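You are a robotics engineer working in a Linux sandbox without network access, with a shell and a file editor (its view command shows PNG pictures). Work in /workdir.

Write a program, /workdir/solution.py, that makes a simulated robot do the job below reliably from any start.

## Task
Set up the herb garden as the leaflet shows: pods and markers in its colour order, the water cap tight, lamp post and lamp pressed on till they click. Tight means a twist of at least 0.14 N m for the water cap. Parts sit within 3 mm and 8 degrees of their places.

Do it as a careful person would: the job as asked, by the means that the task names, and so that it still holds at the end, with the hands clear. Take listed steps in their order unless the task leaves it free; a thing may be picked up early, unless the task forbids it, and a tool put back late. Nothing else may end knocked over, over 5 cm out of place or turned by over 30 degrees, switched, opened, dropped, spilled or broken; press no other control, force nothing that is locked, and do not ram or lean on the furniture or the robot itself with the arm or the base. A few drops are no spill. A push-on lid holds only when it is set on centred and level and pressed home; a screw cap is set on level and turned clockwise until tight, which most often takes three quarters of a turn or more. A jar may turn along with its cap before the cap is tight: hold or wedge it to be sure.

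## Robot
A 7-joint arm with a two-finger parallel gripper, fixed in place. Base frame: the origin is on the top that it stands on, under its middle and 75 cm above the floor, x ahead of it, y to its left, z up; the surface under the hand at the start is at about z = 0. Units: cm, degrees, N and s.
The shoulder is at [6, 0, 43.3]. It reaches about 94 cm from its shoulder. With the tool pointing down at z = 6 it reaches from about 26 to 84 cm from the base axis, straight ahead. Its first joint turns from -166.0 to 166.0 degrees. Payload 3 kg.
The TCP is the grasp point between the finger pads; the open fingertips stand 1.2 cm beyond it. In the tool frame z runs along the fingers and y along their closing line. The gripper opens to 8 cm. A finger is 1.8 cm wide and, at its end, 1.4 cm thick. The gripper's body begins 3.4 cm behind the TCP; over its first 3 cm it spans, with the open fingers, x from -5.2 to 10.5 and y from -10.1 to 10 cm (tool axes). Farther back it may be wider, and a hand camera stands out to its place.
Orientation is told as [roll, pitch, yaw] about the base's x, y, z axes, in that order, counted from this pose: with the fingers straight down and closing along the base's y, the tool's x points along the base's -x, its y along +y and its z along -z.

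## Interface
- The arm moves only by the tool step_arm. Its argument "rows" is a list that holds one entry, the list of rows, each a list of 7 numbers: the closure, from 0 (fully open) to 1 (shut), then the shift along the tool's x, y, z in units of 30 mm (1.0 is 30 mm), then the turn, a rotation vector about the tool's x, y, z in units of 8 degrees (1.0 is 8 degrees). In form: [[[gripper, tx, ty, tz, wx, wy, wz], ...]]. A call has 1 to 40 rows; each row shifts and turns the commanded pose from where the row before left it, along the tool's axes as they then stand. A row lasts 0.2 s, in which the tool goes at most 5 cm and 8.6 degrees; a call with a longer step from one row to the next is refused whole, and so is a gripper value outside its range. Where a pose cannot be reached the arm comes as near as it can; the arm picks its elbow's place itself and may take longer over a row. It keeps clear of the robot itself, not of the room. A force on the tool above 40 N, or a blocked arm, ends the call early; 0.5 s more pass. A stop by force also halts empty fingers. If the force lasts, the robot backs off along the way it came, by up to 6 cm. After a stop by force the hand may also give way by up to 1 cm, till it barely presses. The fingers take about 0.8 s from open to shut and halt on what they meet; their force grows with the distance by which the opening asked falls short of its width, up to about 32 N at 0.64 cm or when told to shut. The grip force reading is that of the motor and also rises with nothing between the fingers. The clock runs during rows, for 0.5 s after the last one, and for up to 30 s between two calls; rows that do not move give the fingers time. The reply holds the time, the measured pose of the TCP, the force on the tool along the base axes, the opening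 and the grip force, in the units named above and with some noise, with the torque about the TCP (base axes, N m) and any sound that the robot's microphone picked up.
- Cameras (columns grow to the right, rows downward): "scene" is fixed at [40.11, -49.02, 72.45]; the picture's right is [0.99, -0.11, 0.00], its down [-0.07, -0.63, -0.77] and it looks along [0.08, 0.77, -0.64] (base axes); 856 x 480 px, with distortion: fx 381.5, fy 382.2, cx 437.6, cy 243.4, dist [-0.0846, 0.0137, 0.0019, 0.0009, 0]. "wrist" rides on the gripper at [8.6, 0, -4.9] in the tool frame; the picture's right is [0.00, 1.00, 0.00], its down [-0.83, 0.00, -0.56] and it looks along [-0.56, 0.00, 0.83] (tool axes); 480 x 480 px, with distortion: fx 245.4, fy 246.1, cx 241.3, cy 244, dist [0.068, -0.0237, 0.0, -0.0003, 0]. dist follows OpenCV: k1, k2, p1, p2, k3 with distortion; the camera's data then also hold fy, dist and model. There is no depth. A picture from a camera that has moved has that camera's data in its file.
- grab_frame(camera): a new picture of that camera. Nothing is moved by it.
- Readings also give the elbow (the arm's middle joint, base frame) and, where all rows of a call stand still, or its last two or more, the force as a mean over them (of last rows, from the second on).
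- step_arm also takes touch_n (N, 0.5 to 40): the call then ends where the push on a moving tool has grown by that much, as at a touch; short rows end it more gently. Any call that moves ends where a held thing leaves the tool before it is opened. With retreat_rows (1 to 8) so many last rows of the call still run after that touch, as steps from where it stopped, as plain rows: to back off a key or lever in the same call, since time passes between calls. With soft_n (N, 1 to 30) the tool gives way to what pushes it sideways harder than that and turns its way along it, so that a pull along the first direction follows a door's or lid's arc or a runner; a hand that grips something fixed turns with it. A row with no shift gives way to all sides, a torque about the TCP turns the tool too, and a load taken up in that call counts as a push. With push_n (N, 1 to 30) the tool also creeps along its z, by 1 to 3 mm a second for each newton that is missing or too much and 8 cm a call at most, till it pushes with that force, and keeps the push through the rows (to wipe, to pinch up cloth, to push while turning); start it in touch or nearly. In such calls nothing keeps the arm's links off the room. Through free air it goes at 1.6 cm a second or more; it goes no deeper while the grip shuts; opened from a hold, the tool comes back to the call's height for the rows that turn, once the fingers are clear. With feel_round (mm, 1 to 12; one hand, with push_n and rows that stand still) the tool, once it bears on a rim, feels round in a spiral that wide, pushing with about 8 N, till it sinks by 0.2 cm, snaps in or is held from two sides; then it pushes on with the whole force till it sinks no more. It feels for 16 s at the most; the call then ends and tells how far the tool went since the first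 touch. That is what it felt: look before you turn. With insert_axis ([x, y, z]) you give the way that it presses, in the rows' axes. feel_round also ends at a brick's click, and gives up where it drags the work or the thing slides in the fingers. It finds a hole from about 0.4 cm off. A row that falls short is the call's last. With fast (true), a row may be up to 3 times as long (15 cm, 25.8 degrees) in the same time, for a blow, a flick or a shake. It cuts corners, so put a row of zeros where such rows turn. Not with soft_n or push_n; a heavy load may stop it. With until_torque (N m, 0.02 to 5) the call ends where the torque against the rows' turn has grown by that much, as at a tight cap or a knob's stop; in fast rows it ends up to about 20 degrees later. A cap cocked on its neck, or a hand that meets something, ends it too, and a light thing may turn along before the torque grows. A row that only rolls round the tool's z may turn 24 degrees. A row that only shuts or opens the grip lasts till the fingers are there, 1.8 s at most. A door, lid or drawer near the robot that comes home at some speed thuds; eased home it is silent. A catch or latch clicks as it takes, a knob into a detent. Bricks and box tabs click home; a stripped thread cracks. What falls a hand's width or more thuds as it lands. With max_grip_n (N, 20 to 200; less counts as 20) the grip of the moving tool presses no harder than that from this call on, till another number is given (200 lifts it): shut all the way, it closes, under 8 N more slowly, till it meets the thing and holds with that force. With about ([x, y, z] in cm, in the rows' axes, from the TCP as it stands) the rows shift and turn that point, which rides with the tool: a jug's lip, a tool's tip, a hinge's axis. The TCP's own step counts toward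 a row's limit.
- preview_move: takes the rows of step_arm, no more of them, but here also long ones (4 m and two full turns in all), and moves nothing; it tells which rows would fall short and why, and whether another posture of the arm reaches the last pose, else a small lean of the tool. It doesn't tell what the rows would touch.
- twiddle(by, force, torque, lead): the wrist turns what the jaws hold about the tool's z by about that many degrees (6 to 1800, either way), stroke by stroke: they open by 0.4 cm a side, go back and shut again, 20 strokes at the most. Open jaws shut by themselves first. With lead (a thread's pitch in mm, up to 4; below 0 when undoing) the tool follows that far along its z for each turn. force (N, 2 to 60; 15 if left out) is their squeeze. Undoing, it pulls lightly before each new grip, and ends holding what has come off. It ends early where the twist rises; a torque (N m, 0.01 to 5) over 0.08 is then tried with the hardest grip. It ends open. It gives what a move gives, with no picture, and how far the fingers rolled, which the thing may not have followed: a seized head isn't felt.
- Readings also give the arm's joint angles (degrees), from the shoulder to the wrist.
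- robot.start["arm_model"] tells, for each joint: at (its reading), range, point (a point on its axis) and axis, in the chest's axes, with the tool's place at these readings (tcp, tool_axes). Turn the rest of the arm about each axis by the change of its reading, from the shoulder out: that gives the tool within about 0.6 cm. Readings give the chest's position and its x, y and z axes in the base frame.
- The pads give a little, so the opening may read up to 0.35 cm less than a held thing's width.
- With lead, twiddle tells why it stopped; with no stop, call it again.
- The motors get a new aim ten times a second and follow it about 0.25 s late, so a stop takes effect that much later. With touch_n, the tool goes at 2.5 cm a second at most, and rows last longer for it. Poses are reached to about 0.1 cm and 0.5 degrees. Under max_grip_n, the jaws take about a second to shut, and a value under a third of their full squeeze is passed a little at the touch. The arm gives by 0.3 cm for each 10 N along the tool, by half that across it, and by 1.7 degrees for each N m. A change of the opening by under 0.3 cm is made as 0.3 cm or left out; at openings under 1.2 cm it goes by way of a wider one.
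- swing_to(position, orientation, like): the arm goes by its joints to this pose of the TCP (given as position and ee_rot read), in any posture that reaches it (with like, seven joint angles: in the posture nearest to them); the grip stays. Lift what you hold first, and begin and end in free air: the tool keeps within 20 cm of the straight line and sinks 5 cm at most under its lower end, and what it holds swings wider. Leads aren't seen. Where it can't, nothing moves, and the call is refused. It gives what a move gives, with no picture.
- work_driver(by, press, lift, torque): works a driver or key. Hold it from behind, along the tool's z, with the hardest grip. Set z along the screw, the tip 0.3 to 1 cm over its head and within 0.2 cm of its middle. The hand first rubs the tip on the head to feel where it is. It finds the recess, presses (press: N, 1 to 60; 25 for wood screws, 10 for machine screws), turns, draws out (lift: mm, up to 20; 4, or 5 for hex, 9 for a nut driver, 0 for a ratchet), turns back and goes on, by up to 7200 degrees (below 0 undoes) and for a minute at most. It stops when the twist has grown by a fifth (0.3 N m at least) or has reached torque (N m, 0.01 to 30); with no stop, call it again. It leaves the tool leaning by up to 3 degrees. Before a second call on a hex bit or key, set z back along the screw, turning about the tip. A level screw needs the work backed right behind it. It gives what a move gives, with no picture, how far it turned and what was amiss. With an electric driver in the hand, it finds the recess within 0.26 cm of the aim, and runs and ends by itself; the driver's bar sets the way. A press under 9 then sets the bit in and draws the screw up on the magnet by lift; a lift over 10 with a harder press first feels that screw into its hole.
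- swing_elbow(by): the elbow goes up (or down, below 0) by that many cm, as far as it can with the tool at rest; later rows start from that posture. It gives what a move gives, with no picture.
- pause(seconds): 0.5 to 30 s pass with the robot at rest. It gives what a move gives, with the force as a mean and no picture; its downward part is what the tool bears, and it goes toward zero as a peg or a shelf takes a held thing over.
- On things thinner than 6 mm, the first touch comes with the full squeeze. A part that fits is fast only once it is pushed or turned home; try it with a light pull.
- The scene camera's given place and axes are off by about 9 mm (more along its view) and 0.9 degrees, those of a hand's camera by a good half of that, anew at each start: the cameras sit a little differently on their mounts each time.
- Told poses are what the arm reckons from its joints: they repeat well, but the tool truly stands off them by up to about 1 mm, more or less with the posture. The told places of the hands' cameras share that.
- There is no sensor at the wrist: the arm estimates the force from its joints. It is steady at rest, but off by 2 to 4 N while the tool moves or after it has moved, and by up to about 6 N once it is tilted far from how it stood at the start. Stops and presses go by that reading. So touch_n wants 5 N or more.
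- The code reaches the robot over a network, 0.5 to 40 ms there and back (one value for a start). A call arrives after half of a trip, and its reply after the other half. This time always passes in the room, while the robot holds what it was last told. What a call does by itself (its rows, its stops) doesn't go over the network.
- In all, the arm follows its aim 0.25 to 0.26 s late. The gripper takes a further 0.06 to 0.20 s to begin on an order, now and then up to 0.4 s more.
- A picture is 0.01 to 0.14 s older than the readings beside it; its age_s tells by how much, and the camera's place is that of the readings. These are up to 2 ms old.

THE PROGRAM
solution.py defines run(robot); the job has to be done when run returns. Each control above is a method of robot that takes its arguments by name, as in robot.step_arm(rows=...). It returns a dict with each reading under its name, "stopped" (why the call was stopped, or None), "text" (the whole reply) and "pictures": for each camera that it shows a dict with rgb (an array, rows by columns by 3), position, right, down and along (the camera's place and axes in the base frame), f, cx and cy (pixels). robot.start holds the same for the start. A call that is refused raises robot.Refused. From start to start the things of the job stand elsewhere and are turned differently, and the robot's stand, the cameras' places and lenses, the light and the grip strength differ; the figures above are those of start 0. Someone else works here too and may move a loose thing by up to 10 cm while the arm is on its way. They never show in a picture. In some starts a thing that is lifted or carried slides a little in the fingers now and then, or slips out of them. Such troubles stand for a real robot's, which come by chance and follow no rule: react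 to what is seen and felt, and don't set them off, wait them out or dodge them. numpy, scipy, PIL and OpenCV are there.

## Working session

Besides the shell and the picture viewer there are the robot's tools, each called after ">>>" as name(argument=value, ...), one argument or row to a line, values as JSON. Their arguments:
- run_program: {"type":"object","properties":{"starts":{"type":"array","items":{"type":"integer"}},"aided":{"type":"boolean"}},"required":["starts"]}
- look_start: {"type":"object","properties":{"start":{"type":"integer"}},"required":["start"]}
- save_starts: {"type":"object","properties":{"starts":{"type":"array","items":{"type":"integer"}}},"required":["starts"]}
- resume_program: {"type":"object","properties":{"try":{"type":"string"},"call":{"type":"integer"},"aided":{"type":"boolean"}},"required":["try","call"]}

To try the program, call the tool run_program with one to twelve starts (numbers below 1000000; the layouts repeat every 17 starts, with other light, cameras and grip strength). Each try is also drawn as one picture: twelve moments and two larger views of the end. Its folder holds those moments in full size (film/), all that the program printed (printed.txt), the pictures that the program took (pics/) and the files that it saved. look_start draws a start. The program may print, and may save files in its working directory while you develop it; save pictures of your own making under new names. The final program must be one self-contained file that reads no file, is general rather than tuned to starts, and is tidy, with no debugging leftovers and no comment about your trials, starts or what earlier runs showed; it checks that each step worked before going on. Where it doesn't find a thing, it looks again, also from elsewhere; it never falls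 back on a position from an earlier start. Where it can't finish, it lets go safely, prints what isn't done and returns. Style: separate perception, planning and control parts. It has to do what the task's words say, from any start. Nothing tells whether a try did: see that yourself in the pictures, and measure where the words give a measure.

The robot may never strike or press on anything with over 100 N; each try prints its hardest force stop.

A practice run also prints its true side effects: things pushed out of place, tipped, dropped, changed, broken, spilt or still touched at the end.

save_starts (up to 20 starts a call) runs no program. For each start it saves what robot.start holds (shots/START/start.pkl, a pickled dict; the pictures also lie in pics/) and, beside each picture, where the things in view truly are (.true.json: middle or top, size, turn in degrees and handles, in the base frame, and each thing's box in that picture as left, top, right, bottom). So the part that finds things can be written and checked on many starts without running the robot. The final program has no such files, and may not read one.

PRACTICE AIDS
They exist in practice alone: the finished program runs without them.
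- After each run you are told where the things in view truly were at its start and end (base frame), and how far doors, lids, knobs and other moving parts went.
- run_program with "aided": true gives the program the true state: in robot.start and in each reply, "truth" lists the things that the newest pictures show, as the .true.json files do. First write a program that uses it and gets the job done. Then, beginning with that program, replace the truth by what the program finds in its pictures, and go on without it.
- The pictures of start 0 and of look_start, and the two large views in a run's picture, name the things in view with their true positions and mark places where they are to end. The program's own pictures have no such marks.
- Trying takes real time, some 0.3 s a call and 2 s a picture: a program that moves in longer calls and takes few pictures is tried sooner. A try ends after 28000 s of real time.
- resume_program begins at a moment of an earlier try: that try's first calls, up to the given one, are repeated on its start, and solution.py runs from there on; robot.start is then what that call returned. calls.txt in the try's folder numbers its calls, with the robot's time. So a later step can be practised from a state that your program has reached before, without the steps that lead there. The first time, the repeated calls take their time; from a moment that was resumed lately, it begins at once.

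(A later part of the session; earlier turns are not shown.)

>>> run_program(
  starts=[218,219,220,222,223,224,225,226,227,228,230],
)

```text
start 218: the program ran to its end; ended at 1465 s after 894 calls; force stops 0; side effects: none; picture: runs/029_start218/film.png
truly, at the start (base frame, cm): net pot middle [7.0, 40.5, 2.4], turned 104.0 degrees; seed pod middle [9.6, 28.2, 3.4], turned 151.0 degrees; pod dome middle [30.7, -7.5, 3.4], turned -168.0 degrees; herb marker middle [18.0, -5.8, 3.4], turned -90.0 degrees; net pot middle [30.8, 44.4, 4.1], turned 157.0 degrees; seed pod middle [21.5, 36.1, 4.6], turned -5.0 degrees; pod dome middle [29.2, -19.9, 3.4], turned 106.0 degrees; herb marker middle [18.0, 4.2, 3.4], turned -90.0 degrees; net pot middle [41.3, 48.3, 4.1], turned 171.0 degrees; seed pod middle [13.9, 48.9, 4.6], turned 152.0 degrees; pod dome middle [37.9, -14.6, 3.4], turned 38.0 degrees; herb marker middle [18.0, -10.8, 3.4], turned -90.0 degrees; net pot middle [39.5, 41.0, 4.1], turned -90.0 degrees; seed pod middle [13.9, 34.5, 4.6], turned -171.0 degrees; pod dome middle [42.6, -25.0, 2.2], turned 3.0 degrees; herb marker middle [18.0, -0.8, 3.4], turned -90.0 degrees
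truly, at the end (base frame, cm): net pot middle [35.9, 8.8, 7.3], turned -73.0 degrees; seed pod middle [36.0, 30.4, 8.2], turned 121.0 degrees; pod dome middle [35.9, 16.0, 11.4], turned -48.0 degrees; herb marker middle [31.3, 30.3, 9.2], turned -90.0 degrees; net pot middle [36.0, 30.4, 7.3], turned 148.0 degrees; seed pod middle [35.9, 23.2, 8.2], turned -35.0 degrees; pod dome middle [35.9, 23.3, 11.4], turned -145.0 degrees; herb marker middle [31.2, 23.1, 9.2], turned -90.0 degrees; net pot middle [35.9, 23.2, 7.3], turned 161.0 degrees; seed pod middle [35.7, 15.9, 8.2], turned 102.0 degrees; pod dome middle [36.0, 30.4, 11.4], turned 128.0 degrees; herb marker middle [31.2, 15.9, 9.2], turned -90.0 degrees; net pot middle [35.8, 15.9, 7.3], turned -170.0 degrees; seed pod middle [35.8, 8.8, 8.2], turned 120.0 degrees; pod dome middle [35.8, 8.9, 11.4], turned 160.0 degrees; herb marker middle [31.2, 8.8, 9.2], turned -90.0 degrees
890 s: the finger did not get in between the markers
The herb garden is set up.

start 219: the program ran to its end; ended at 1383 s after 828 calls; force stops 0; side effects: none; picture: runs/029_start219/film.png
truly, at the start (base frame, cm): net pot middle [31.0, 49.2, 4.1], turned -90.0 degrees; seed pod middle [16.8, 30.9, 4.6], turned -29.0 degrees; pod dome middle [32.1, -14.1, 3.4], turned -97.0 degrees; herb marker middle [18.0, -5.8, 3.4], turned -90.0 degrees; net pot middle [6.0, 41.7, 2.4], turned 88.0 degrees; seed pod middle [28.5, 42.4, 4.6], turned -1.0 degrees; pod dome middle [35.4, -20.3, 3.4], turned 174.0 degrees; herb marker middle [18.0, 4.2, 3.4], turned -90.0 degrees; net pot middle [39.5, 49.2, 4.1], turned -90.0 degrees; seed pod middle [33.9, 40.5, 4.6], turned 86.0 degrees; pod dome middle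 [39.5, -9.6, 3.4], turned -90.0 degrees; herb marker middle [18.0, -10.8, 3.4], turned -90.0 degrees; net pot middle [7.7, 31.5, 2.9], turned 52.0 degrees; seed pod middle [18.0, 36.8, 4.6], turned -180.0 degrees; pod dome middle [49.0, -19.5, 3.4], turned 156.0 degrees; herb marker middle [18.0, -0.8, 3.4], turned -90.0 degrees
truly, at the end (base frame, cm): net pot middle [35.8, 15.7, 7.3], turned -118.0 degrees; seed pod middle [35.2, 30.2, 8.2], turned -17.0 degrees; pod dome middle [36.1, 8.5, 11.4], turned -95.0 degrees; herb marker middle [30.7, 29.9, 9.2], turned -88.0 degrees; net pot middle [36.1, 8.5, 7.3], turned -102.0 degrees; seed pod middle [35.6, 22.9, 8.2], turned 11.0 degrees; pod dome middle [35.9, 15.7, 11.4], turned -114.0 degrees; herb marker middle [30.9, 22.7, 9.2], turned -89.0 degrees; net pot middle [35.6, 22.9, 7.3], turned -107.0 degrees; seed pod middle [35.8, 15.7, 8.2], turned 59.0 degrees; pod dome middle [35.7, 22.9, 11.4], turned 52.0 degrees; herb marker middle [31.1, 15.5, 9.2], turned -88.0 degrees; net pot middle [35.3, 30.1, 7.3], turned -37.0 degrees; seed pod middle [36.0, 8.5, 8.2], turned 122.0 degrees; pod dome middle [35.4, 30.1, 11.4], turned -132.0 degrees; herb marker middle [31.4, 8.3, 9.2], turned -88.0 degrees
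The herb garden is set up.

start 220: the program ran to its end; ended at 1468 s after 863 calls; force stops 0; side effects: none; picture: runs/029_start220/film.png
truly, at the start (base frame, cm): net pot middle [31.0, 49.2, 4.1], turned -90.0 degrees; seed pod middle [24.4, 46.7, 4.6], turned 171.0 degrees; pod dome middle [28.0, -10.3, 3.4], turned 95.0 degrees; herb marker middle [18.0, -5.8, 3.4], turned -90.0 degrees; net pot middle [31.0, 41.0, 4.1], turned -90.0 degrees; seed pod middle [19.8, 36.2, 4.6], turned 98.0 degrees; pod dome middle [31.0, -17.8, 3.4], turned -90.0 degrees; herb marker middle [18.0, 4.2, 3.4], turned -90.0 degrees; net pot middle [39.5, 49.2, 4.1], turned -90.0 degrees; seed pod middle [15.6, 47.9, 4.6], turned -77.0 degrees; pod dome middle [39.5, -9.6, 3.4], turned -90.0 degrees; herb marker middle [18.0, -10.8, 3.4], turned -90.0 degrees; net pot middle [39.5, 41.0, 4.1], turned -90.0 degrees; seed pod middle [9.1, 40.6, 3.4], turned -169.0 degrees; pod dome middle [39.5, -17.8, 3.4], turned -90.0 degrees; herb marker middle [18.0, -0.8, 3.4], turned -90.0 degrees
truly, at the end (base frame, cm): net pot middle [36.1, 8.4, 7.3], turned -120.0 degrees; seed pod middle [36.1, 30.0, 8.2], turned 151.0 degrees; pod dome middle [36.1, 8.4, 11.4], turned 105.0 degrees; herb marker middle [31.3, 30.1, 9.2], turned -93.0 degrees; net pot middle [36.1, 15.6, 7.3], turned -137.0 degrees; seed pod middle [36.1, 22.8, 8.2], turned 68.0 degrees; pod dome middle [36.1, 15.6, 11.4], turned -10.0 degrees; herb marker middle [31.3, 22.9, 9.2], turned -90.0 degrees; net pot middle [36.0, 22.8, 7.3], turned -109.0 degrees; seed pod middle [36.1, 15.6, 8.2], turned -127.0 degrees; pod dome middle [36.1, 30.0, 11.4], turned 40.0 degrees; herb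 marker middle [31.4, 15.6, 9.2], turned -90.0 degrees; net pot middle [36.1, 30.0, 7.3], turned -110.0 degrees; seed pod middle [36.1, 8.5, 8.2], turned 110.0 degrees; pod dome middle [36.1, 22.8, 11.4], turned -30.0 degrees; herb marker middle [31.4, 8.4, 9.2], turned -90.0 degrees
The herb garden is set up.

start 222: the program ran to its end; ended at 1386 s after 827 calls; force stops 0; side effects: none; picture: runs/029_start222/film.png
truly, at the start (base frame, cm): net pot middle [29.5, 42.5, 4.1], turned 151.0 degrees; seed pod middle [11.2, 45.9, 3.4], turned 143.0 degrees; pod dome middle [31.0, -9.6, 3.4], turned -90.0 degrees; herb marker middle [18.0, -5.8, 3.4], turned -90.0 degrees; net pot middle [14.0, 36.9, 4.1], turned -12.0 degrees; seed pod middle [22.8, 35.4, 4.6], turned -156.0 degrees; pod dome middle [29.3, -17.3, 3.4], turned 35.0 degrees; herb marker middle [18.0, 4.2, 3.4], turned -90.0 degrees; net pot middle [41.3, 49.2, 4.1], turned -94.0 degrees; seed pod middle [8.2, 29.7, 3.4], turned -51.0 degrees; pod dome middle [38.9, -14.6, 3.4], turned 138.0 degrees; herb marker middle [18.0, -10.8, 3.4], turned -90.0 degrees; net pot middle [18.4, 45.2, 4.1], turned 90.0 degrees; seed pod middle [26.6, 27.7, 4.6], turned 169.0 degrees; pod dome middle [46.5, -16.5, 3.4], turned -10.0 degrees; herb marker middle [18.0, -0.8, 3.4], turned -90.0 degrees
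truly, at the end (base frame, cm): net pot middle [35.7, 22.9, 7.3], turned 131.0 degrees; seed pod middle [35.6, 30.1, 8.2], turned 112.0 degrees; pod dome middle [35.7, 15.5, 11.4], turned 51.0 degrees; herb marker middle [31.0, 30.1, 9.2], turned -90.0 degrees; net pot middle [35.7, 15.6, 7.3], turned -47.0 degrees; seed pod middle [35.7, 22.9, 8.2], turned -156.0 degrees; pod dome middle [35.7, 8.5, 11.4], turned 105.0 degrees; herb marker middle [30.9, 22.8, 9.2], turned -90.0 degrees; net pot middle [35.6, 30.1, 7.3], turned -92.0 degrees; seed pod middle [35.7, 15.6, 8.2], turned -116.0 degrees; pod dome middle [35.6, 23.0, 11.4], turned -142.0 degrees; herb marker middle [31.0, 15.7, 9.2], turned -90.0 degrees; net pot middle [35.7, 8.5, 7.3], turned 62.0 degrees; seed pod middle [35.7, 8.5, 8.2], turned 159.0 degrees; pod dome middle [35.7, 30.2, 11.4], turned 21.0 degrees; herb marker middle [31.0, 8.4, 9.2], turned -90.0 degrees
The herb garden is set up.

start 223: the program ran to its end; ended at 1314 s after 802 calls; force stops 0; side effects: none; picture: runs/029_start223/film.png
truly, at the start (base frame, cm): net pot middle [13.9, 36.0, 4.1], turned -49.0 degrees; seed pod middle [22.4, 42.9, 4.6], turned 9.0 degrees; pod dome middle [28.0, -11.1, 3.4], turned -57.0 degrees; herb marker middle [18.0, -5.8, 3.4], turned -90.0 degrees; net pot middle [31.0, 41.0, 4.1], turned -90.0 degrees; seed pod middle [21.7, 26.7, 4.6], turned -126.0 degrees; pod dome middle [28.6, -18.4, 3.4], turned 167.0 degrees; herb marker middle [18.0, 4.2, 3.4], turned -90.0 degrees; net pot middle [26.2, 49.6, 4.1], turned 53.0 degrees; seed pod middle [13.7, 46.0, 4.6], turned -117.0 degrees; pod dome middle [39.5, -9.6, 3.4], turned -90.0 degrees; herb marker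 middle [18.0, -10.8, 3.4], turned -90.0 degrees; net pot middle [41.1, 47.1, 4.1], turned 148.0 degrees; seed pod middle [23.9, 34.9, 4.6], turned -123.0 degrees; pod dome middle [46.9, -18.1, 3.4], turned -28.0 degrees; herb marker middle [18.0, -0.8, 3.4], turned -90.0 degrees
truly, at the end (base frame, cm): net pot middle [36.0, 23.2, 7.3], turned -88.0 degrees; seed pod middle [35.9, 30.3, 8.2], turned -10.0 degrees; pod dome middle [36.0, 15.9, 11.4], turned 43.0 degrees; herb marker middle [31.3, 30.3, 9.2], turned -90.0 degrees; net pot middle [36.0, 15.9, 7.3], turned -130.0 degrees; seed pod middle [35.9, 23.2, 8.2], turned -176.0 degrees; pod dome middle [36.0, 8.7, 11.4], turned -113.0 degrees; herb marker middle [31.3, 23.2, 9.2], turned -90.0 degrees; net pot middle [36.0, 8.7, 7.3], turned 13.0 degrees; seed pod middle [36.1, 15.8, 8.2], turned -167.0 degrees; pod dome middle [36.0, 30.2, 11.4], turned 40.0 degrees; herb marker middle [31.3, 15.9, 9.2], turned -90.0 degrees; net pot middle [36.0, 30.3, 7.3], turned 149.0 degrees; seed pod middle [36.0, 8.7, 8.2], turned -143.0 degrees; pod dome middle [35.9, 23.2, 11.4], turned 32.0 degrees; herb marker middle [31.3, 8.8, 9.2], turned -90.0 degrees
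The herb garden is set up.

start 224: the program ran to its end; ended at 1425 s after 897 calls; force stops 0; side effects: none; picture: runs/029_start224/film.png
truly, at the start (base frame, cm): net pot middle [9.7, 33.0, 2.9], turned -71.0 degrees; seed pod middle [26.2, 27.3, 4.6], turned -154.0 degrees; pod dome middle [29.1, -10.5, 3.4], turned -47.0 degrees; herb marker middle [18.0, -5.8, 3.4], turned -90.0 degrees; net pot middle [29.0, 49.0, 4.1], turned -67.0 degrees; seed pod middle [17.5, 49.5, 4.6], turned -9.0 degrees; pod dome middle [31.0, -17.8, 3.4], turned -90.0 degrees; herb marker middle [18.0, 4.2, 3.4], turned -90.0 degrees; net pot middle [39.5, 49.2, 4.1], turned -90.0 degrees; seed pod middle [14.9, 40.7, 4.6], turned -65.0 degrees; pod dome middle [39.5, -9.6, 3.4], turned -90.0 degrees; herb marker middle [18.0, -10.8, 3.4], turned -90.0 degrees; net pot middle [27.9, 40.2, 4.1], turned 47.0 degrees; seed pod middle [36.4, 40.7, 4.6], turned 32.0 degrees; pod dome middle [48.7, -14.4, 3.4], turned 21.0 degrees; herb marker middle [18.0, -0.8, 3.4], turned -90.0 degrees
truly, at the end (base frame, cm): net pot middle [36.1, 30.5, 7.3], turned -71.0 degrees; seed pod middle [36.1, 30.5, 8.2], turned -114.0 degrees; pod dome middle [36.2, 8.9, 11.4], turned -99.0 degrees; herb marker middle [31.4, 30.4, 9.2], turned -88.0 degrees; net pot middle [36.1, 16.0, 7.3], turned -104.0 degrees; seed pod middle [36.0, 23.3, 8.2], turned -49.0 degrees; pod dome middle [36.1, 16.1, 11.4], turned -10.0 degrees; herb marker middle [31.4, 23.3, 9.2], turned -90.0 degrees; net pot middle [36.0, 23.2, 7.3], turned -67.0 degrees; seed pod middle [36.1, 16.0, 8.2], turned -115.0 degrees; pod dome middle [36.0, 23.3, 11.4], turned 50.0 degrees; herb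 marker middle [31.4, 16.0, 9.2], turned -90.0 degrees; net pot middle [36.2, 8.9, 7.3], turned -2.0 degrees; seed pod middle [36.2, 8.9, 8.2], turned -18.0 degrees; pod dome middle [36.1, 30.5, 11.4], turned 41.0 degrees; herb marker middle [31.4, 8.9, 9.2], turned -89.0 degrees
78 s: the net pot is no longer where it was
138 s: the net pot has shifted in the fingers
140 s: the net pot slipped out of the fingers
594 s: the lamp slipped out of the fingers
The herb garden is set up.

start 225: the program ran to its end; ended at 1550 s after 928 calls; force stops 0; side effects: none; picture: runs/029_start225/film.png
truly, at the start (base frame, cm): net pot middle [31.0, 54.2, 4.1], turned -90.0 degrees; seed pod middle [9.6, 34.9, 3.4], turned -124.0 degrees; pod dome middle [31.7, -8.4, 3.4], turned -102.0 degrees; herb marker middle [18.0, -0.8, 3.4], turned -90.0 degrees; net pot middle [14.6, 50.7, 4.1], turned 93.0 degrees; seed pod middle [17.7, 37.8, 4.6], turned 147.0 degrees; pod dome middle [31.6, -16.8, 3.4], turned 117.0 degrees; herb marker middle [18.0, 9.2, 3.4], turned -90.0 degrees; net pot middle [39.5, 54.2, 4.1], turned -90.0 degrees; seed pod middle [26.8, 45.1, 4.6], turned -44.0 degrees; pod dome middle [39.6, -6.0, 3.4], turned -143.0 degrees; herb marker middle [18.0, -5.8, 3.4], turned -90.0 degrees; net pot middle [36.4, 47.2, 4.1], turned -80.0 degrees; seed pod middle [11.1, 41.8, 3.4], turned -10.0 degrees; pod dome middle [35.4, -20.2, 2.2], turned -6.0 degrees; herb marker middle [18.0, 4.2, 3.4], turned -90.0 degrees
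truly, at the end (base frame, cm): net pot middle [36.0, 27.9, 7.3], turned -120.0 degrees; seed pod middle [35.9, 35.1, 8.2], turned -162.0 degrees; pod dome middle [36.0, 27.9, 11.4], turned -12.0 degrees; herb marker middle [31.2, 35.1, 9.2], turned -90.0 degrees; net pot middle [36.0, 35.1, 7.3], turned 65.0 degrees; seed pod middle [35.9, 27.9, 8.2], turned 138.0 degrees; pod dome middle [35.9, 20.8, 11.4], turned -154.0 degrees; herb marker middle [31.3, 27.9, 9.2], turned -89.0 degrees; net pot middle [35.9, 20.7, 7.3], turned -110.0 degrees; seed pod middle [35.9, 20.7, 8.2], turned -73.0 degrees; pod dome middle [36.0, 35.1, 11.4], turned -161.0 degrees; herb marker middle [31.3, 20.7, 9.2], turned -89.0 degrees; net pot middle [36.0, 13.6, 7.3], turned -99.0 degrees; seed pod middle [36.0, 13.5, 8.2], turned -70.0 degrees; pod dome middle [36.0, 13.6, 11.4], turned -96.0 degrees; herb marker middle [31.4, 13.5, 9.2], turned -89.0 degrees
431 s: the dome is no longer where it was
728 s: the finger did not get in between the markers
1395 s: the lamp has shifted in the fingers
1398 s: the lamp slipped out of the fingers
The herb garden is set up.

start 226: the program ran to its end; ended at 1535 s after 854 calls; force stops 0; side effects: none; picture: runs/029_start226/film.png
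truly, at the start (base frame, cm): net pot middle [31.0, 54.2, 4.1], turned -90.0 degrees; seed pod middle [17.5, 41.2, 4.6], turned 99.0 degrees; pod dome middle [31.0, -4.6, 3.4], turned -90.0 degrees; herb marker middle [18.0, -0.8, 3.4], turned -90.0 degrees; net pot middle [10.9, 47.3, 2.9], turned -118.0 degrees; seed pod middle [30.5, 45.3, 4.6], turned 71.0 degrees; pod dome middle [30.8, -15.3, 3.4], turned 5.0 degrees; herb marker middle [18.0, 9.2, 3.4], turned -90.0 degrees; net pot middle [39.1, 51.2, 4.1], turned -112.0 degrees; seed pod middle [36.1, 43.7, 4.6], turned -81.0 degrees; pod dome middle [38.0, -5.4, 3.4], turned -169.0 degrees; herb marker middle [18.0, -5.8, 3.4], turned -90.0 degrees; net pot middle [24.0, 43.2, 4.1], turned -165.0 degrees; seed pod middle [22.2, 32.2, 4.6], turned 44.0 degrees; pod dome middle [44.2, -15.7, 3.4], turned 8.0 degrees; herb marker middle [18.0, 4.2, 3.4], turned -90.0 degrees
truly, at the end (base frame, cm): net pot middle [35.8, 27.8, 7.3], turned -126.0 degrees; seed pod middle [35.8, 35.1, 8.2], turned 68.0 degrees; pod dome middle [36.1, 13.6, 11.4], turned -120.0 degrees; herb marker middle [31.1, 35.0, 9.2], turned -89.0 degrees; net pot middle [35.8, 35.1, 7.3], turned -159.0 degrees; seed pod middle [35.8, 27.9, 8.2], turned 132.0 degrees; pod dome middle [35.8, 35.2, 11.4], turned 106.0 degrees; herb marker middle [31.2, 27.8, 9.2], turned -89.0 degrees; net pot middle [35.9, 20.7, 7.3], turned -127.0 degrees; seed pod middle [35.9, 20.8, 8.2], turned -102.0 degrees; pod dome middle [35.9, 20.8, 11.4], turned -58.0 degrees; herb marker middle [31.3, 20.6, 9.2], turned -90.0 degrees; net pot middle [36.0, 13.5, 7.3], turned -135.0 degrees; seed pod middle [36.0, 13.5, 8.2], turned 46.0 degrees; pod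 dome middle [35.8, 27.8, 11.4], turned 71.0 degrees; herb marker middle [31.3, 13.4, 9.2], turned -89.0 degrees
891 s: no way to [18.2 -5.8  5.8]
895 s: no way to [17.6 -5.8  5.8]
900 s: no way to [17.8 -5.8  6.2]
904 s: no way to [18.  -5.8  5.4]
908 s: no way to [17.4 -5.8  5.2]
912 s: no way to [18.2 -5.8  6.2]
928 s: no way to [18.7 -5.9  5.6]
942 s: no way to [17.2 -5.7  5.8]
947 s: no way to [17.4 -5.8  6.2]
The herb garden is set up.

start 227: the program ran to its end; ended at 1470 s after 873 calls; force stops 0; side effects: none; picture: runs/029_start227/film.png
truly, at the start (base frame, cm): net pot middle [7.1, 49.2, 2.3], turned 94.0 degrees; seed pod middle [14.9, 34.7, 4.6], turned -39.0 degrees; pod dome middle [32.1, -6.1, 3.4], turned 43.0 degrees; herb marker middle [18.0, -0.8, 3.4], turned -90.0 degrees; net pot middle [26.3, 46.5, 4.1], turned 175.0 degrees; seed pod middle [24.0, 32.4, 4.6], turned 14.0 degrees; pod dome middle [48.7, -14.5, 3.4], turned -16.0 degrees; herb marker middle [18.0, 9.2, 3.4], turned -90.0 degrees; net pot middle [39.5, 54.2, 4.1], turned -90.0 degrees; seed pod middle [8.0, 35.0, 3.4], turned -59.0 degrees; pod dome middle [41.1, -7.6, 3.4], turned 121.0 degrees; herb marker middle [18.0, -5.8, 3.4], turned -90.0 degrees; net pot middle [39.5, 46.0, 4.1], turned -90.0 degrees; seed pod middle [7.2, 44.6, 1.6], turned 89.0 degrees; pod dome middle [26.6, -20.2, 2.2], turned -1.0 degrees; herb marker middle [18.0, 4.2, 3.4], turned -90.0 degrees
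truly, at the end (base frame, cm): net pot middle [36.0, 13.9, 7.3], turned -165.0 degrees; seed pod middle [36.1, 35.4, 8.2], turned -59.0 degrees; pod dome middle [36.1, 28.4, 11.4], turned 23.0 degrees; herb marker middle [31.4, 35.5, 9.2], turned -90.0 degrees; net pot middle [36.1, 35.5, 7.3], turned 155.0 degrees; seed pod middle [36.1, 28.3, 8.2], turned 54.0 degrees; pod dome middle [36.1, 35.4, 11.4], turned 54.0 degrees; herb marker middle [31.4, 28.3, 9.2], turned -90.0 degrees; net pot middle [36.1, 28.3, 7.3], turned -110.0 degrees; seed pod middle [36.1, 21.1, 8.2], turned -109.0 degrees; pod dome middle [36.1, 21.1, 11.4], turned 111.0 degrees; herb marker middle [31.4, 21.1, 9.2], turned -90.0 degrees; net pot middle [36.1, 21.1, 7.3], turned -159.0 degrees; seed pod middle [36.0, 13.8, 8.2], turned -161.0 degrees; pod dome middle [36.1, 13.8, 11.4], turned -174.0 degrees; herb marker middle [31.4, 13.9, 9.2], turned -90.0 degrees
The herb garden is set up.

start 228: the program ran to its end; ended at 1359 s after 819 calls; force stops 0; side effects: none; picture: runs/029_start228/film.png
truly, at the start (base frame, cm): net pot middle [31.0, 49.2, 4.1], turned -90.0 degrees; seed pod middle [13.5, 28.8, 4.6], turned -57.0 degrees; pod dome middle [27.6, -11.2, 3.4], turned -25.0 degrees; herb marker middle [18.0, -5.8, 3.4], turned -90.0 degrees; net pot middle [31.0, 41.0, 4.1], turned -90.0 degrees; seed pod middle [19.4, 35.4, 4.6], turned -4.0 degrees; pod dome middle [29.4, -21.1, 3.4], turned -38.0 degrees; herb marker middle [18.0, 4.2, 3.4], turned -90.0 degrees; net pot middle [10.7, 36.9, 2.9], turned 110.0 degrees; seed pod middle [16.1, 46.0, 4.6], turned -67.0 degrees; pod dome middle [39.5, -9.6, 3.4], turned -90.0 degrees;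 herb marker middle [18.0, -10.8, 3.4], turned -90.0 degrees; net pot middle [39.5, 41.0, 4.1], turned -90.0 degrees; seed pod middle [10.8, 48.1, 3.4], turned 6.0 degrees; pod dome middle [44.3, -19.8, 3.4], turned 115.0 degrees; herb marker middle [18.0, -0.8, 3.4], turned -90.0 degrees
truly, at the end (base frame, cm): net pot middle [35.9, 15.9, 7.3], turned -119.0 degrees; seed pod middle [36.0, 30.3, 8.2], turned -88.0 degrees; pod dome middle [35.8, 8.7, 11.4], turned -14.0 degrees; herb marker middle [31.3, 30.3, 9.2], turned -90.0 degrees; net pot middle [35.9, 8.7, 7.3], turned -132.0 degrees; seed pod middle [35.9, 23.1, 8.2], turned -34.0 degrees; pod dome middle [35.9, 15.9, 11.4], turned 72.0 degrees; herb marker middle [31.3, 23.1, 9.2], turned -90.0 degrees; net pot middle [35.9, 30.3, 7.3], turned 39.0 degrees; seed pod middle [35.9, 15.9, 8.2], turned -147.0 degrees; pod dome middle [35.9, 30.3, 11.4], turned 50.0 degrees; herb marker middle [31.3, 15.9, 9.2], turned -90.0 degrees; net pot middle [35.9, 23.1, 7.3], turned -159.0 degrees; seed pod middle [35.9, 8.7, 8.2], turned -77.0 degrees; pod dome middle [35.9, 23.0, 11.4], turned -175.0 degrees; herb marker middle [31.3, 8.7, 9.2], turned -90.0 degrees
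725 s: the green marker stands otherwise than thought
733 s: the green marker stands otherwise than thought
971 s: the lamp is no longer where it was
The herb garden is set up.

start 230: the program ran to its end; ended at 1585 s after 940 calls; force stops 0; side effects: none; picture: runs/029_start230/film.png
truly, at the start (base frame, cm): net pot middle [9.9, 39.3, 2.4], turned 129.0 degrees; seed pod middle [9.3, 30.1, 3.4], turned 83.0 degrees; pod dome middle [26.5, -10.4, 3.4], turned -64.0 degrees; herb marker middle [18.0, -5.8, 3.4], turned -90.0 degrees; net pot middle [29.7, 48.0, 4.1], turned -60.0 degrees; seed pod middle [18.3, 32.7, 4.6], turned -143.0 degrees; pod dome middle [28.8, -17.8, 3.4], turned -120.0 degrees; herb marker middle [18.0, 4.2, 3.4], turned -90.0 degrees; net pot middle [37.3, 49.1, 4.1], turned 89.0 degrees; seed pod middle [25.6, 28.8, 4.6], turned -5.0 degrees; pod dome middle [39.9, -7.2, 3.4], turned 77.0 degrees; herb marker middle [18.0, -10.8, 3.4], turned -90.0 degrees; net pot middle [31.6, 39.9, 4.1], turned 11.0 degrees; seed pod middle [15.3, 42.2, 4.6], turned 51.0 degrees; pod dome middle [44.2, -20.0, 3.4], turned 19.0 degrees; herb marker middle [18.0, -0.8, 3.4], turned -90.0 degrees
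truly, at the end (base frame, cm): net pot middle [36.0, 8.8, 7.3], turned 55.0 degrees; seed pod middle [36.1, 30.4, 8.2], turned -136.0 degrees; pod dome middle [36.1, 8.9, 11.4], turned -65.0 degrees; herb marker middle [31.4, 30.4, 9.2], turned -91.0 degrees; net pot middle [36.0, 16.0, 7.3], turned -90.0 degrees; seed pod middle [36.2, 23.2, 8.2], turned -163.0 degrees; pod dome middle [36.0, 16.0, 11.4], turned -30.0 degrees; herb marker middle [31.4, 23.2, 9.2], turned -90.0 degrees; net pot middle [36.1, 23.2, 7.3], turned 69.0 degrees; seed pod middle [36.0, 16.0, 8.2], turned 4.0 degrees; pod dome middle [36.0, 30.5, 11.4], turned -133.0 degrees; herb marker middle [31.3, 16.0, 9.2], turned -90.0 degrees; net pot middle [36.1, 30.4, 7.3], turned -19.0 degrees; seed pod middle [36.0, 8.8, 8.2], turned -19.0 degrees; pod dome middle [36.1, 23.2, 11.4], turned 91.0 degrees; herb marker middle [31.3, 8.7, 9.2], turned -90.0 degrees
1043 s: the water cap is no longer where it was
1095 s: no way to [19.6 13.6  3.5]
1103 s: no way to [19.6 13.6  3.5]
1164 s: the water cap did not go in
1164 s: there is no place to put the water cap down
1164 s: there is no place to put the water cap down
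1164 s: there is no place to put the water cap down
1164 s: there is no place to put the water cap down
The herb garden is set up.
```

```bash
cd /workdir && cp solution.py final_029.py && cp -r src src_029; ls runs/029_start230/pics | tail -8; ls runs/029_start230/pics | wc -l; cat > tmp/ends.py <<'E'
import sys,glob,cv2,numpy as np
run=sys.argv[1]; ims=[]
for s in sys.argv[2:]:
    fs=sorted(glob.glob('/workdir/runs/%s_start%s/pics/*wrist*.png'%(run,s))+glob.glob('/workdir/runs/%s_start%s/pics/*wrist*.jpg'%(run,s)))
    for f in fs[-2:]:
        im=cv2.imread(f); im=(255*(im/255.)**0.8).astype(np.uint8); cv2.putText(im,s+' '+f.split('/')[-1],(3,15),0,0.5,(0,255,255),1); ims.append(im)
while len(ims)%4: ims.append(0*ims[0])
cv2.imwrite('/workdir/tmp/m.png',np.vstack([np.hstack(ims[k:k+4]) for k in range(0,len(ims),4)]))
E
python3 tmp/ends.py 029 218 219 220 222 223 230
```

```text
965_wrist.json
965_wrist.png
975_wrist.json
975_wrist.png
982_wrist.json
982_wrist.png
999_wrist.json
999_wrist.png
290
```

View /workdir/tmp/m.png

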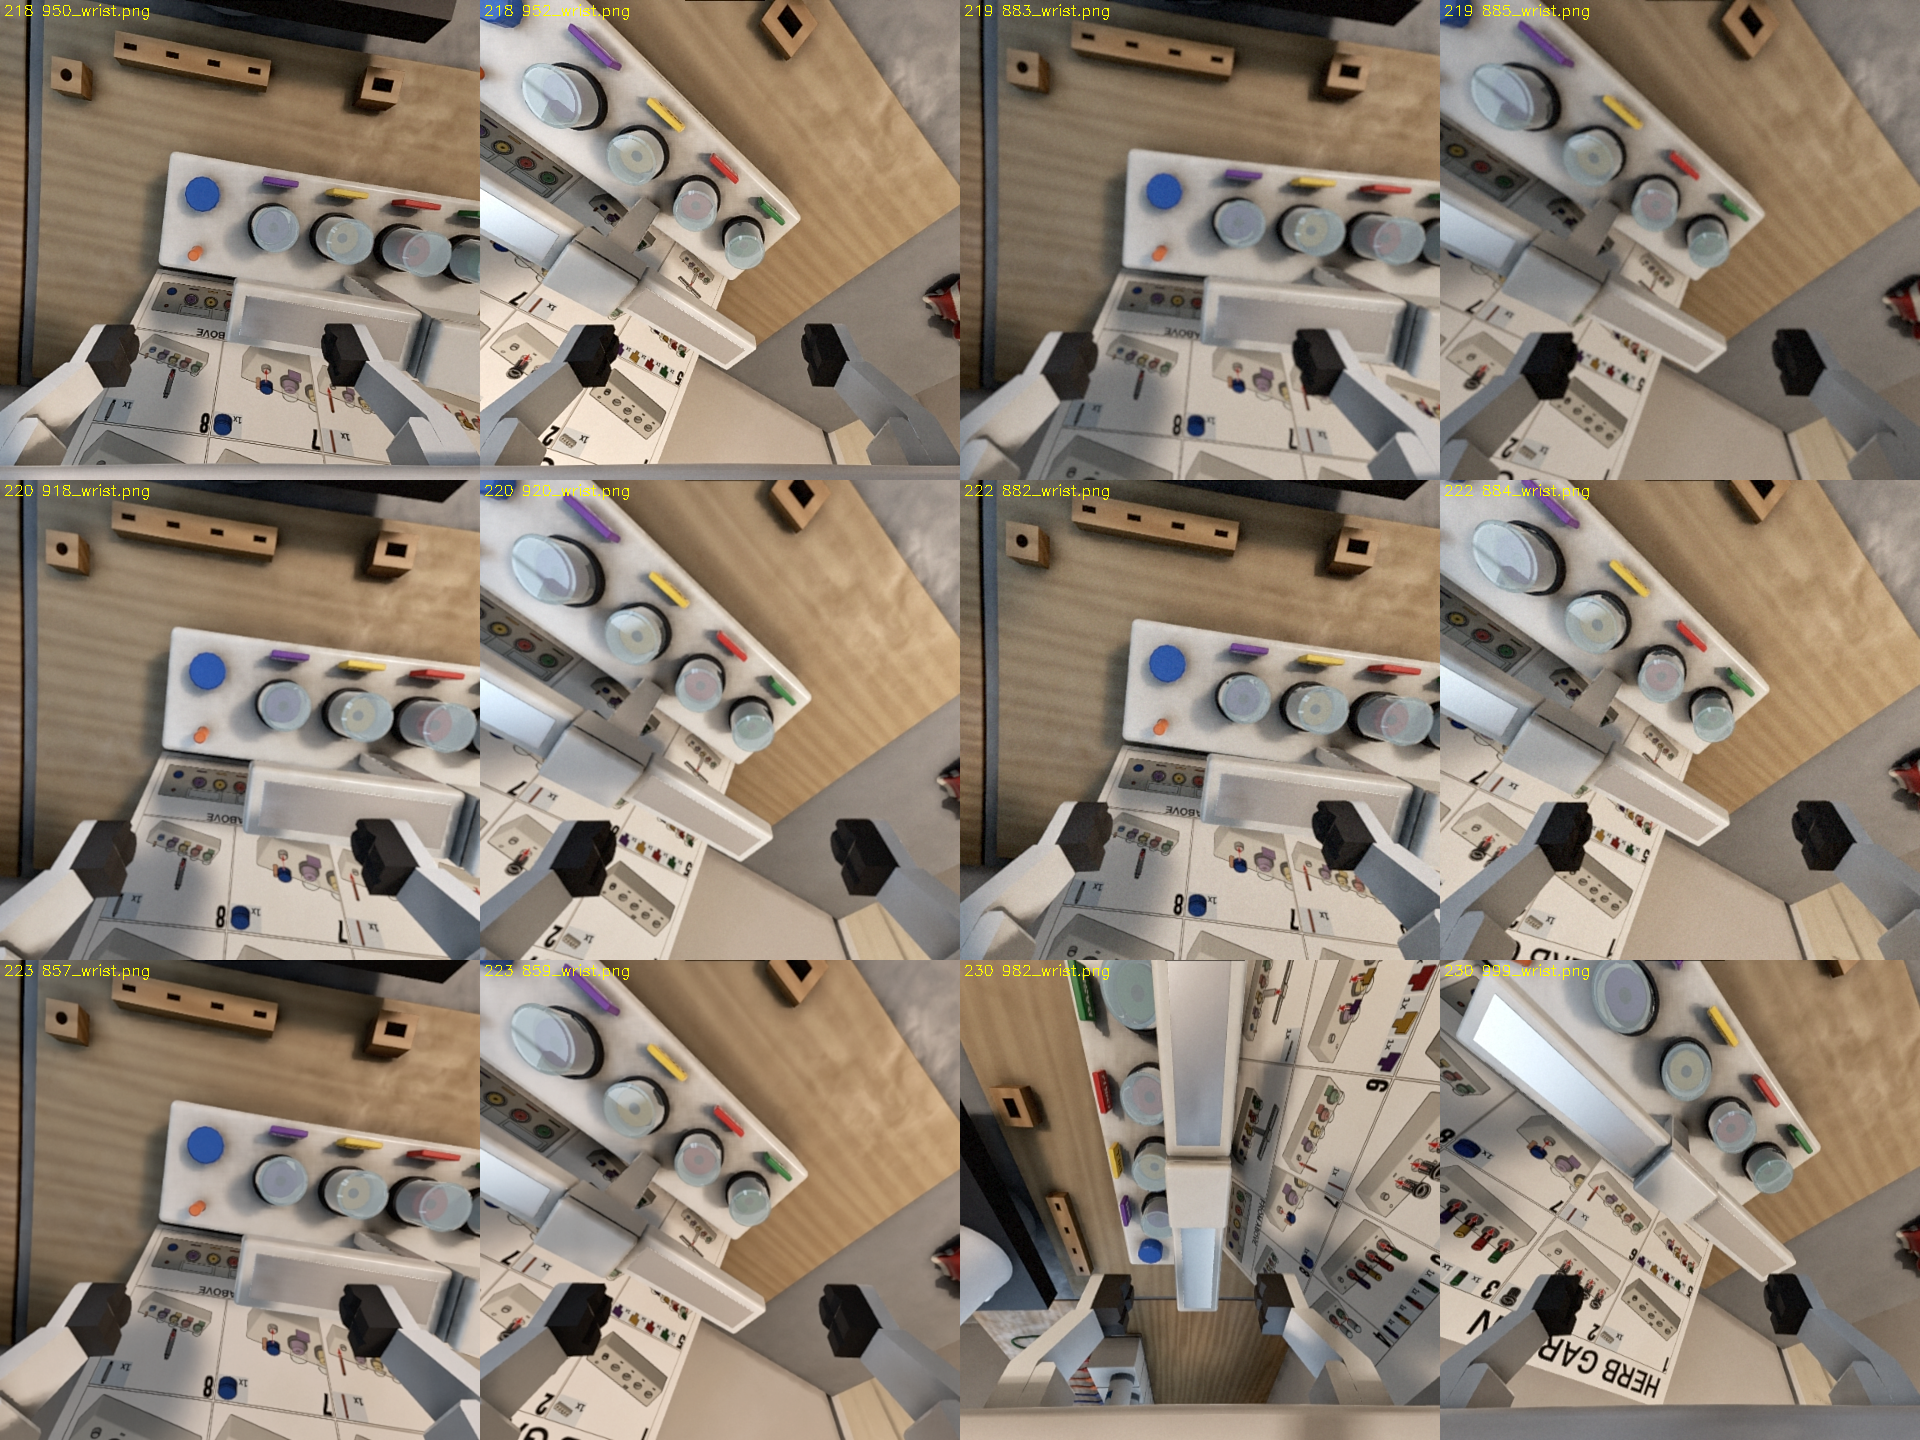

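```bash
cd /workdir && sed -i "s|    for f in fs\[-2:\]:|    fs.sort(key=lambda f:int(f.split('/')[-1].split('_')[0]))\n    for f in fs[-2:]:|" tmp/ends.py && python3 tmp/ends.py 029 224 225 226 227 228 230; awk '$2>1040 && $2<1260' runs/029_start230/calls.txt | awk '{printf "%s:%s:%s ", $1,$2,substr($4,1,5)} END{print ""}'
```

```text
651:1041.3:swing 652:1041.3:previ 653:1042.6:step_ 654:1042.6:grab_ 655:1044.1:swing 656:1046.1:swing 657:1047.5:step_ 658:1047.5:grab_ 659:1048.8:swing 660:1052.7:swing 661:1055.1:swing 662:1055.1:grab_ 663:1056.8:swing 664:1060.6:swing 665:1063.3:swing 666:1066.4:swing 667:1066.4:grab_ 668:1073.1:step_ 669:1076.8:swing 670:1081.5:swing 671:1085.5:swing 672:1085.5:previ 673:1094.1:step_ 674:1095.2:step_ 675:1099.9:previ 676:1103.2:step_ 677:1106.3:swing 678:1108.3:swing 679:1110.5:swing 680:1112.3:swing 681:1113.9:swing 682:1115.4:step_ 683:1115.4:grab_ 684:1117.3:swing 685:1118.7:swing 686:1118.7:grab_ 687:1120.4:swing 688:1122.7:swing 689:1122.7:grab_ 690:1129.0:step_ 691:1131.0:swing 692:1135.2:swing 693:1136.7:swing 694:1136.7:previ 695:1147.1:step_ 696:1148.0:step_ 697:1148.0:previ 698:1148.0:grab_ 699:1149.8:step_ 700:1150.7:step_ 701:1151.6:step_ 702:1152.5:step_ 703:1153.4:step_ 704:1153.4:grab_ 705:1154.4:step_ 706:1155.3:step_ 707:1156.2:step_ 708:1158.7:step_ 709:1160.2:step_ 710:1162.4:step_ 711:1163.9:step_ 712:1167.8:previ 713:1170.7:previ 714:1173.5:previ 715:1176.9:previ 716:1180.4:previ 717:1184.6:previ 718:1188.0:previ 719:1191.5:previ 720:1195.7:previ 721:1199.7:swing 722:1203.6:swing 723:1203.6:previ 724:1210.1:step_ 725:1211.9:swing 726:1213.2:swing 727:1214.7:swing 728:1216.4:swing 729:1218.1:swing 730:1218.1:previ 731:1218.1:grab_ 732:1221.0:step_ 733:1224.1:step_ 734:1225.3:step_ 735:1227.2:step_ 736:1229.1:step_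 737:1230.5:swing 738:1231.9:step_ 739:1231.9:grab_ 740:1234.1:swing 741:1234.1:grab_ 742:1237.9:swing 743:1238.0:grab_ 744:1241.5:step_ 745:1247.7:swing 746:1247.7:previ 747:1247.7:grab_ 748:1250.5:step_ 749:1250.5:grab_ 750:1253.2:step_ 751:1254.7:step_ 752:1256.6:step_ 753:1258.5:step_ 
```

View /workdir/tmp/m.png

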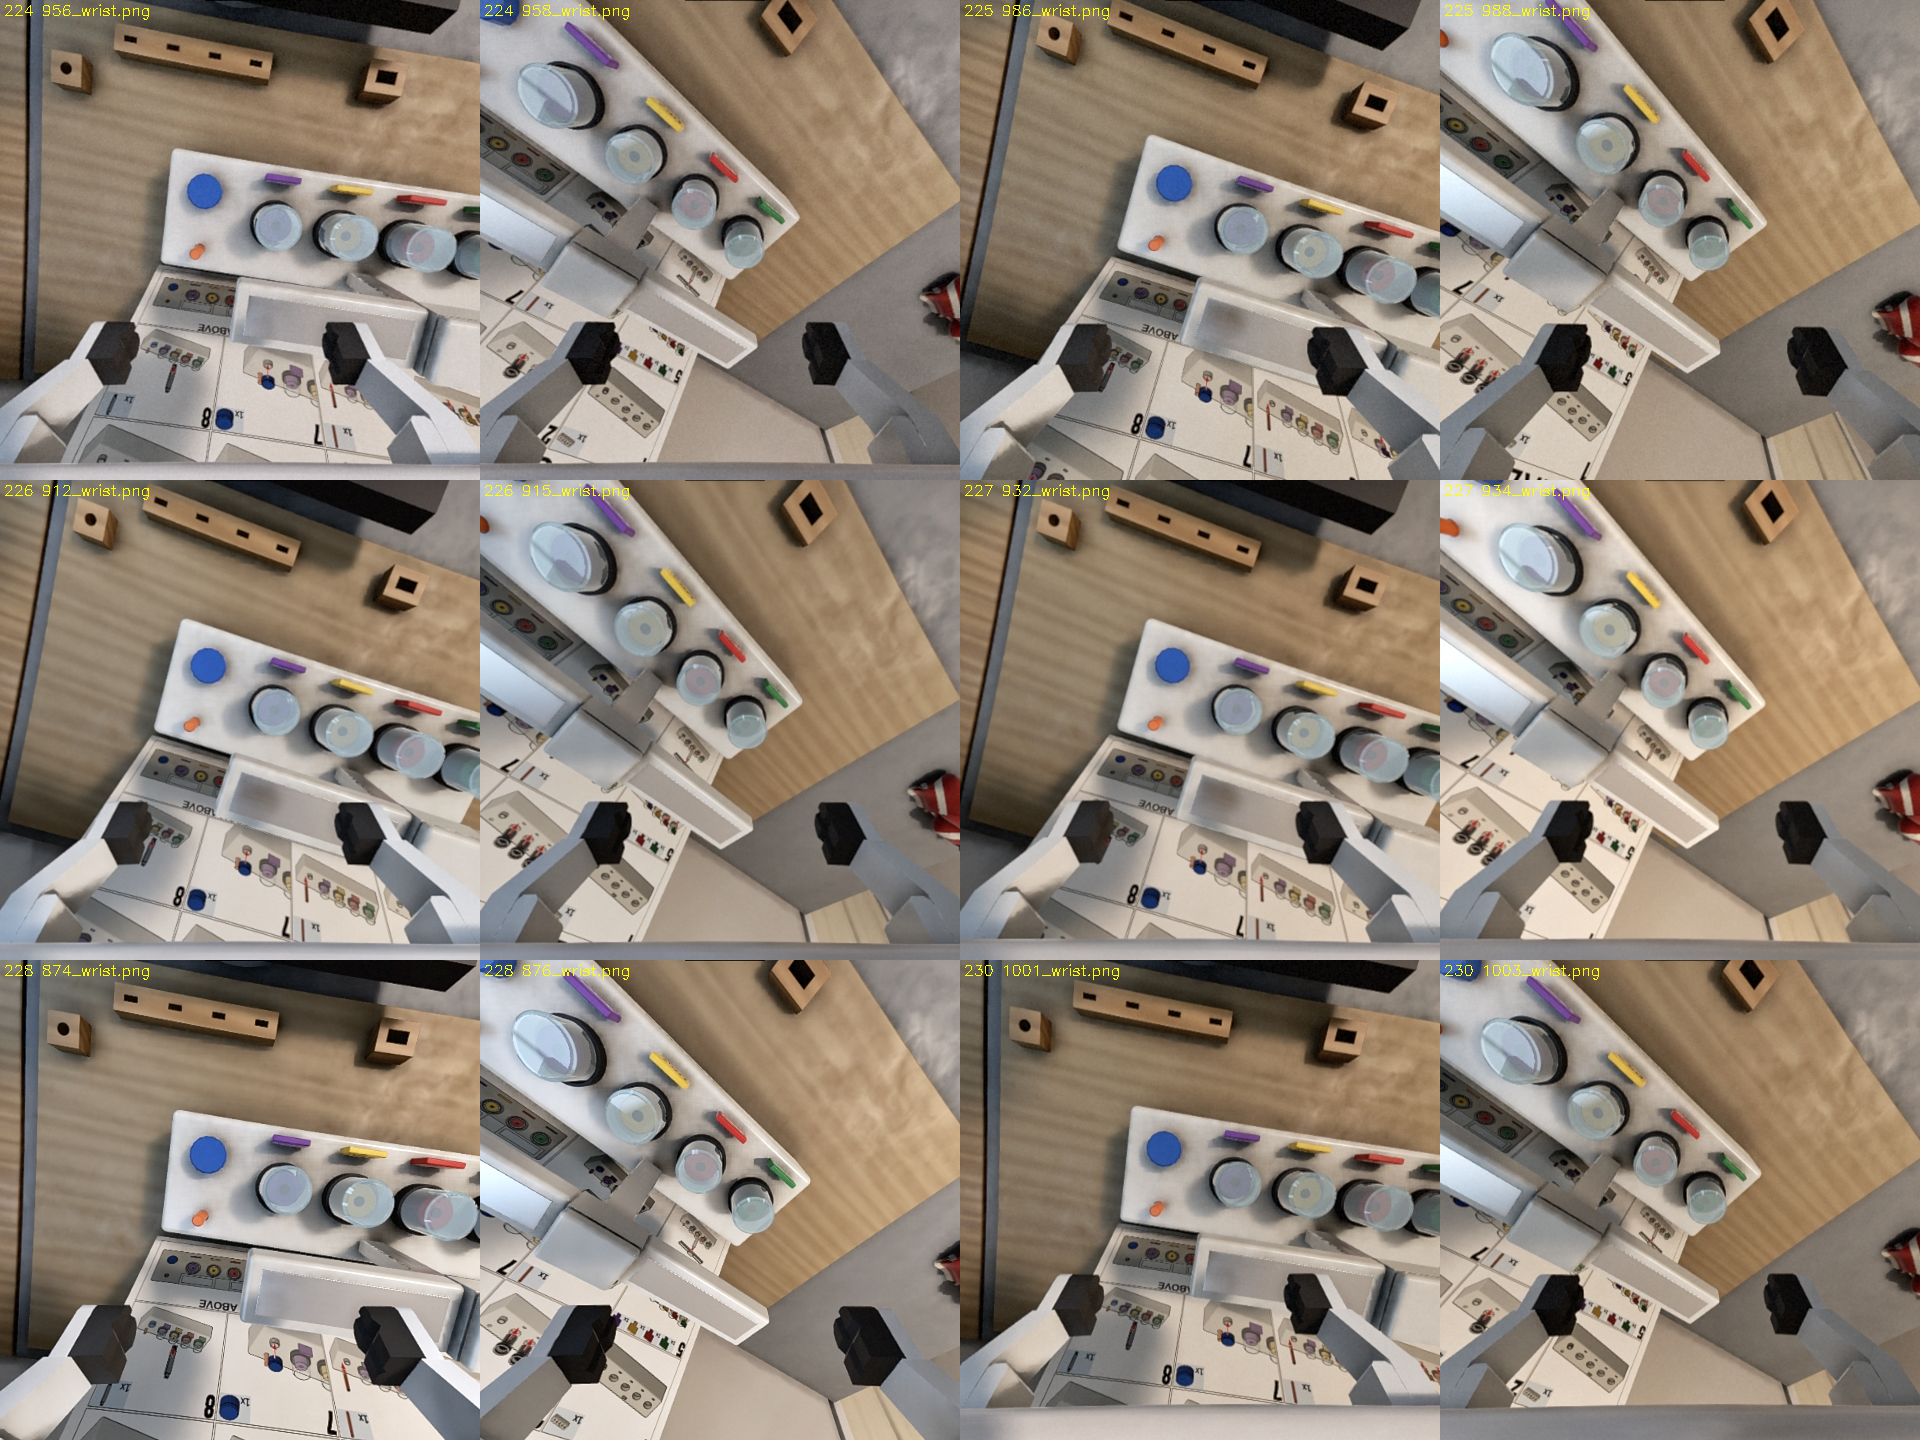

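```bash
cd /workdir && cmp solution.py final_029.py && echo same && wc -l solution.py && python3 -m py_compile solution.py && python3 tmp/lint.py; grep -nE "open\(|pickle|imread|imwrite|truth|np\.load|\.save\(" solution.py | head; grep -niE "run0|start [0-9]+|trial|debug|TODO" solution.py | head; ls
```

```text
same
2658 solution.py
once: ['__str__', '__call__', '__mul__']
undefined: {'trouble'}
attrs never read: set()
long []
126
820:        trials = [model(x + 1e-3 * e) for e in np.eye(count)]
824:            moved = np.array([c.view.project(p(c.points), c.view.told * mount) for p, mount in trials])
__pycache__
build.sh
data.py
dev_run.py
dev_world.py
ed.py
ex
ex2.py
ex3.py
ex4.py
ex5.py
ex_base.py
final_029.py
fit0.py
kin.py
lg.py
lib.py
lm.py
lo.sh
mont.py
olib.py
pics
pv.py
pv.sh
runs
shots
show.sh
solution.py
src
src_028
src_029
start0
sv.sh
tmp
```

```bash
cd /workdir && cat lo.sh; ls -d */ | head -50; grep -n "print(" solution.py | head -40
```

```text
#!/bin/bash
# lo.sh RUN START [from-pattern] : condensed log
f=$(printf "/workdir/runs/%03d_start%s/out.txt" $1 $2)
grep -v "found \|near \|option" $f | sed -n "/${3:-trough}/,\$p" | awk '/^ +pic /{p=p" #"$2; next} {print $0 p; p=""}' | sed 's/stopped in row/sir/; s/the tool went since the first touch/went/; s/it sank and bears again, or is held from two sides/SANK/; s/  */ /g' | cut -c1-${W:-190} | head -${N:-200}
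__pycache__/
ex/
pics/
runs/
shots/
src/
src_028/
src_029/
start0/
tmp/
2410:                print(f'{self.arm.reply["time_s"]:.0f} s: {trouble}')
2645:                print(trouble)
2648:            print('The herb garden is set up.')
2650:            print('Not done: nothing has been set up.')
2652:            print('Not done:', ', '.join(str(seat.filled()) for seat in undone) or 'the last check')
```

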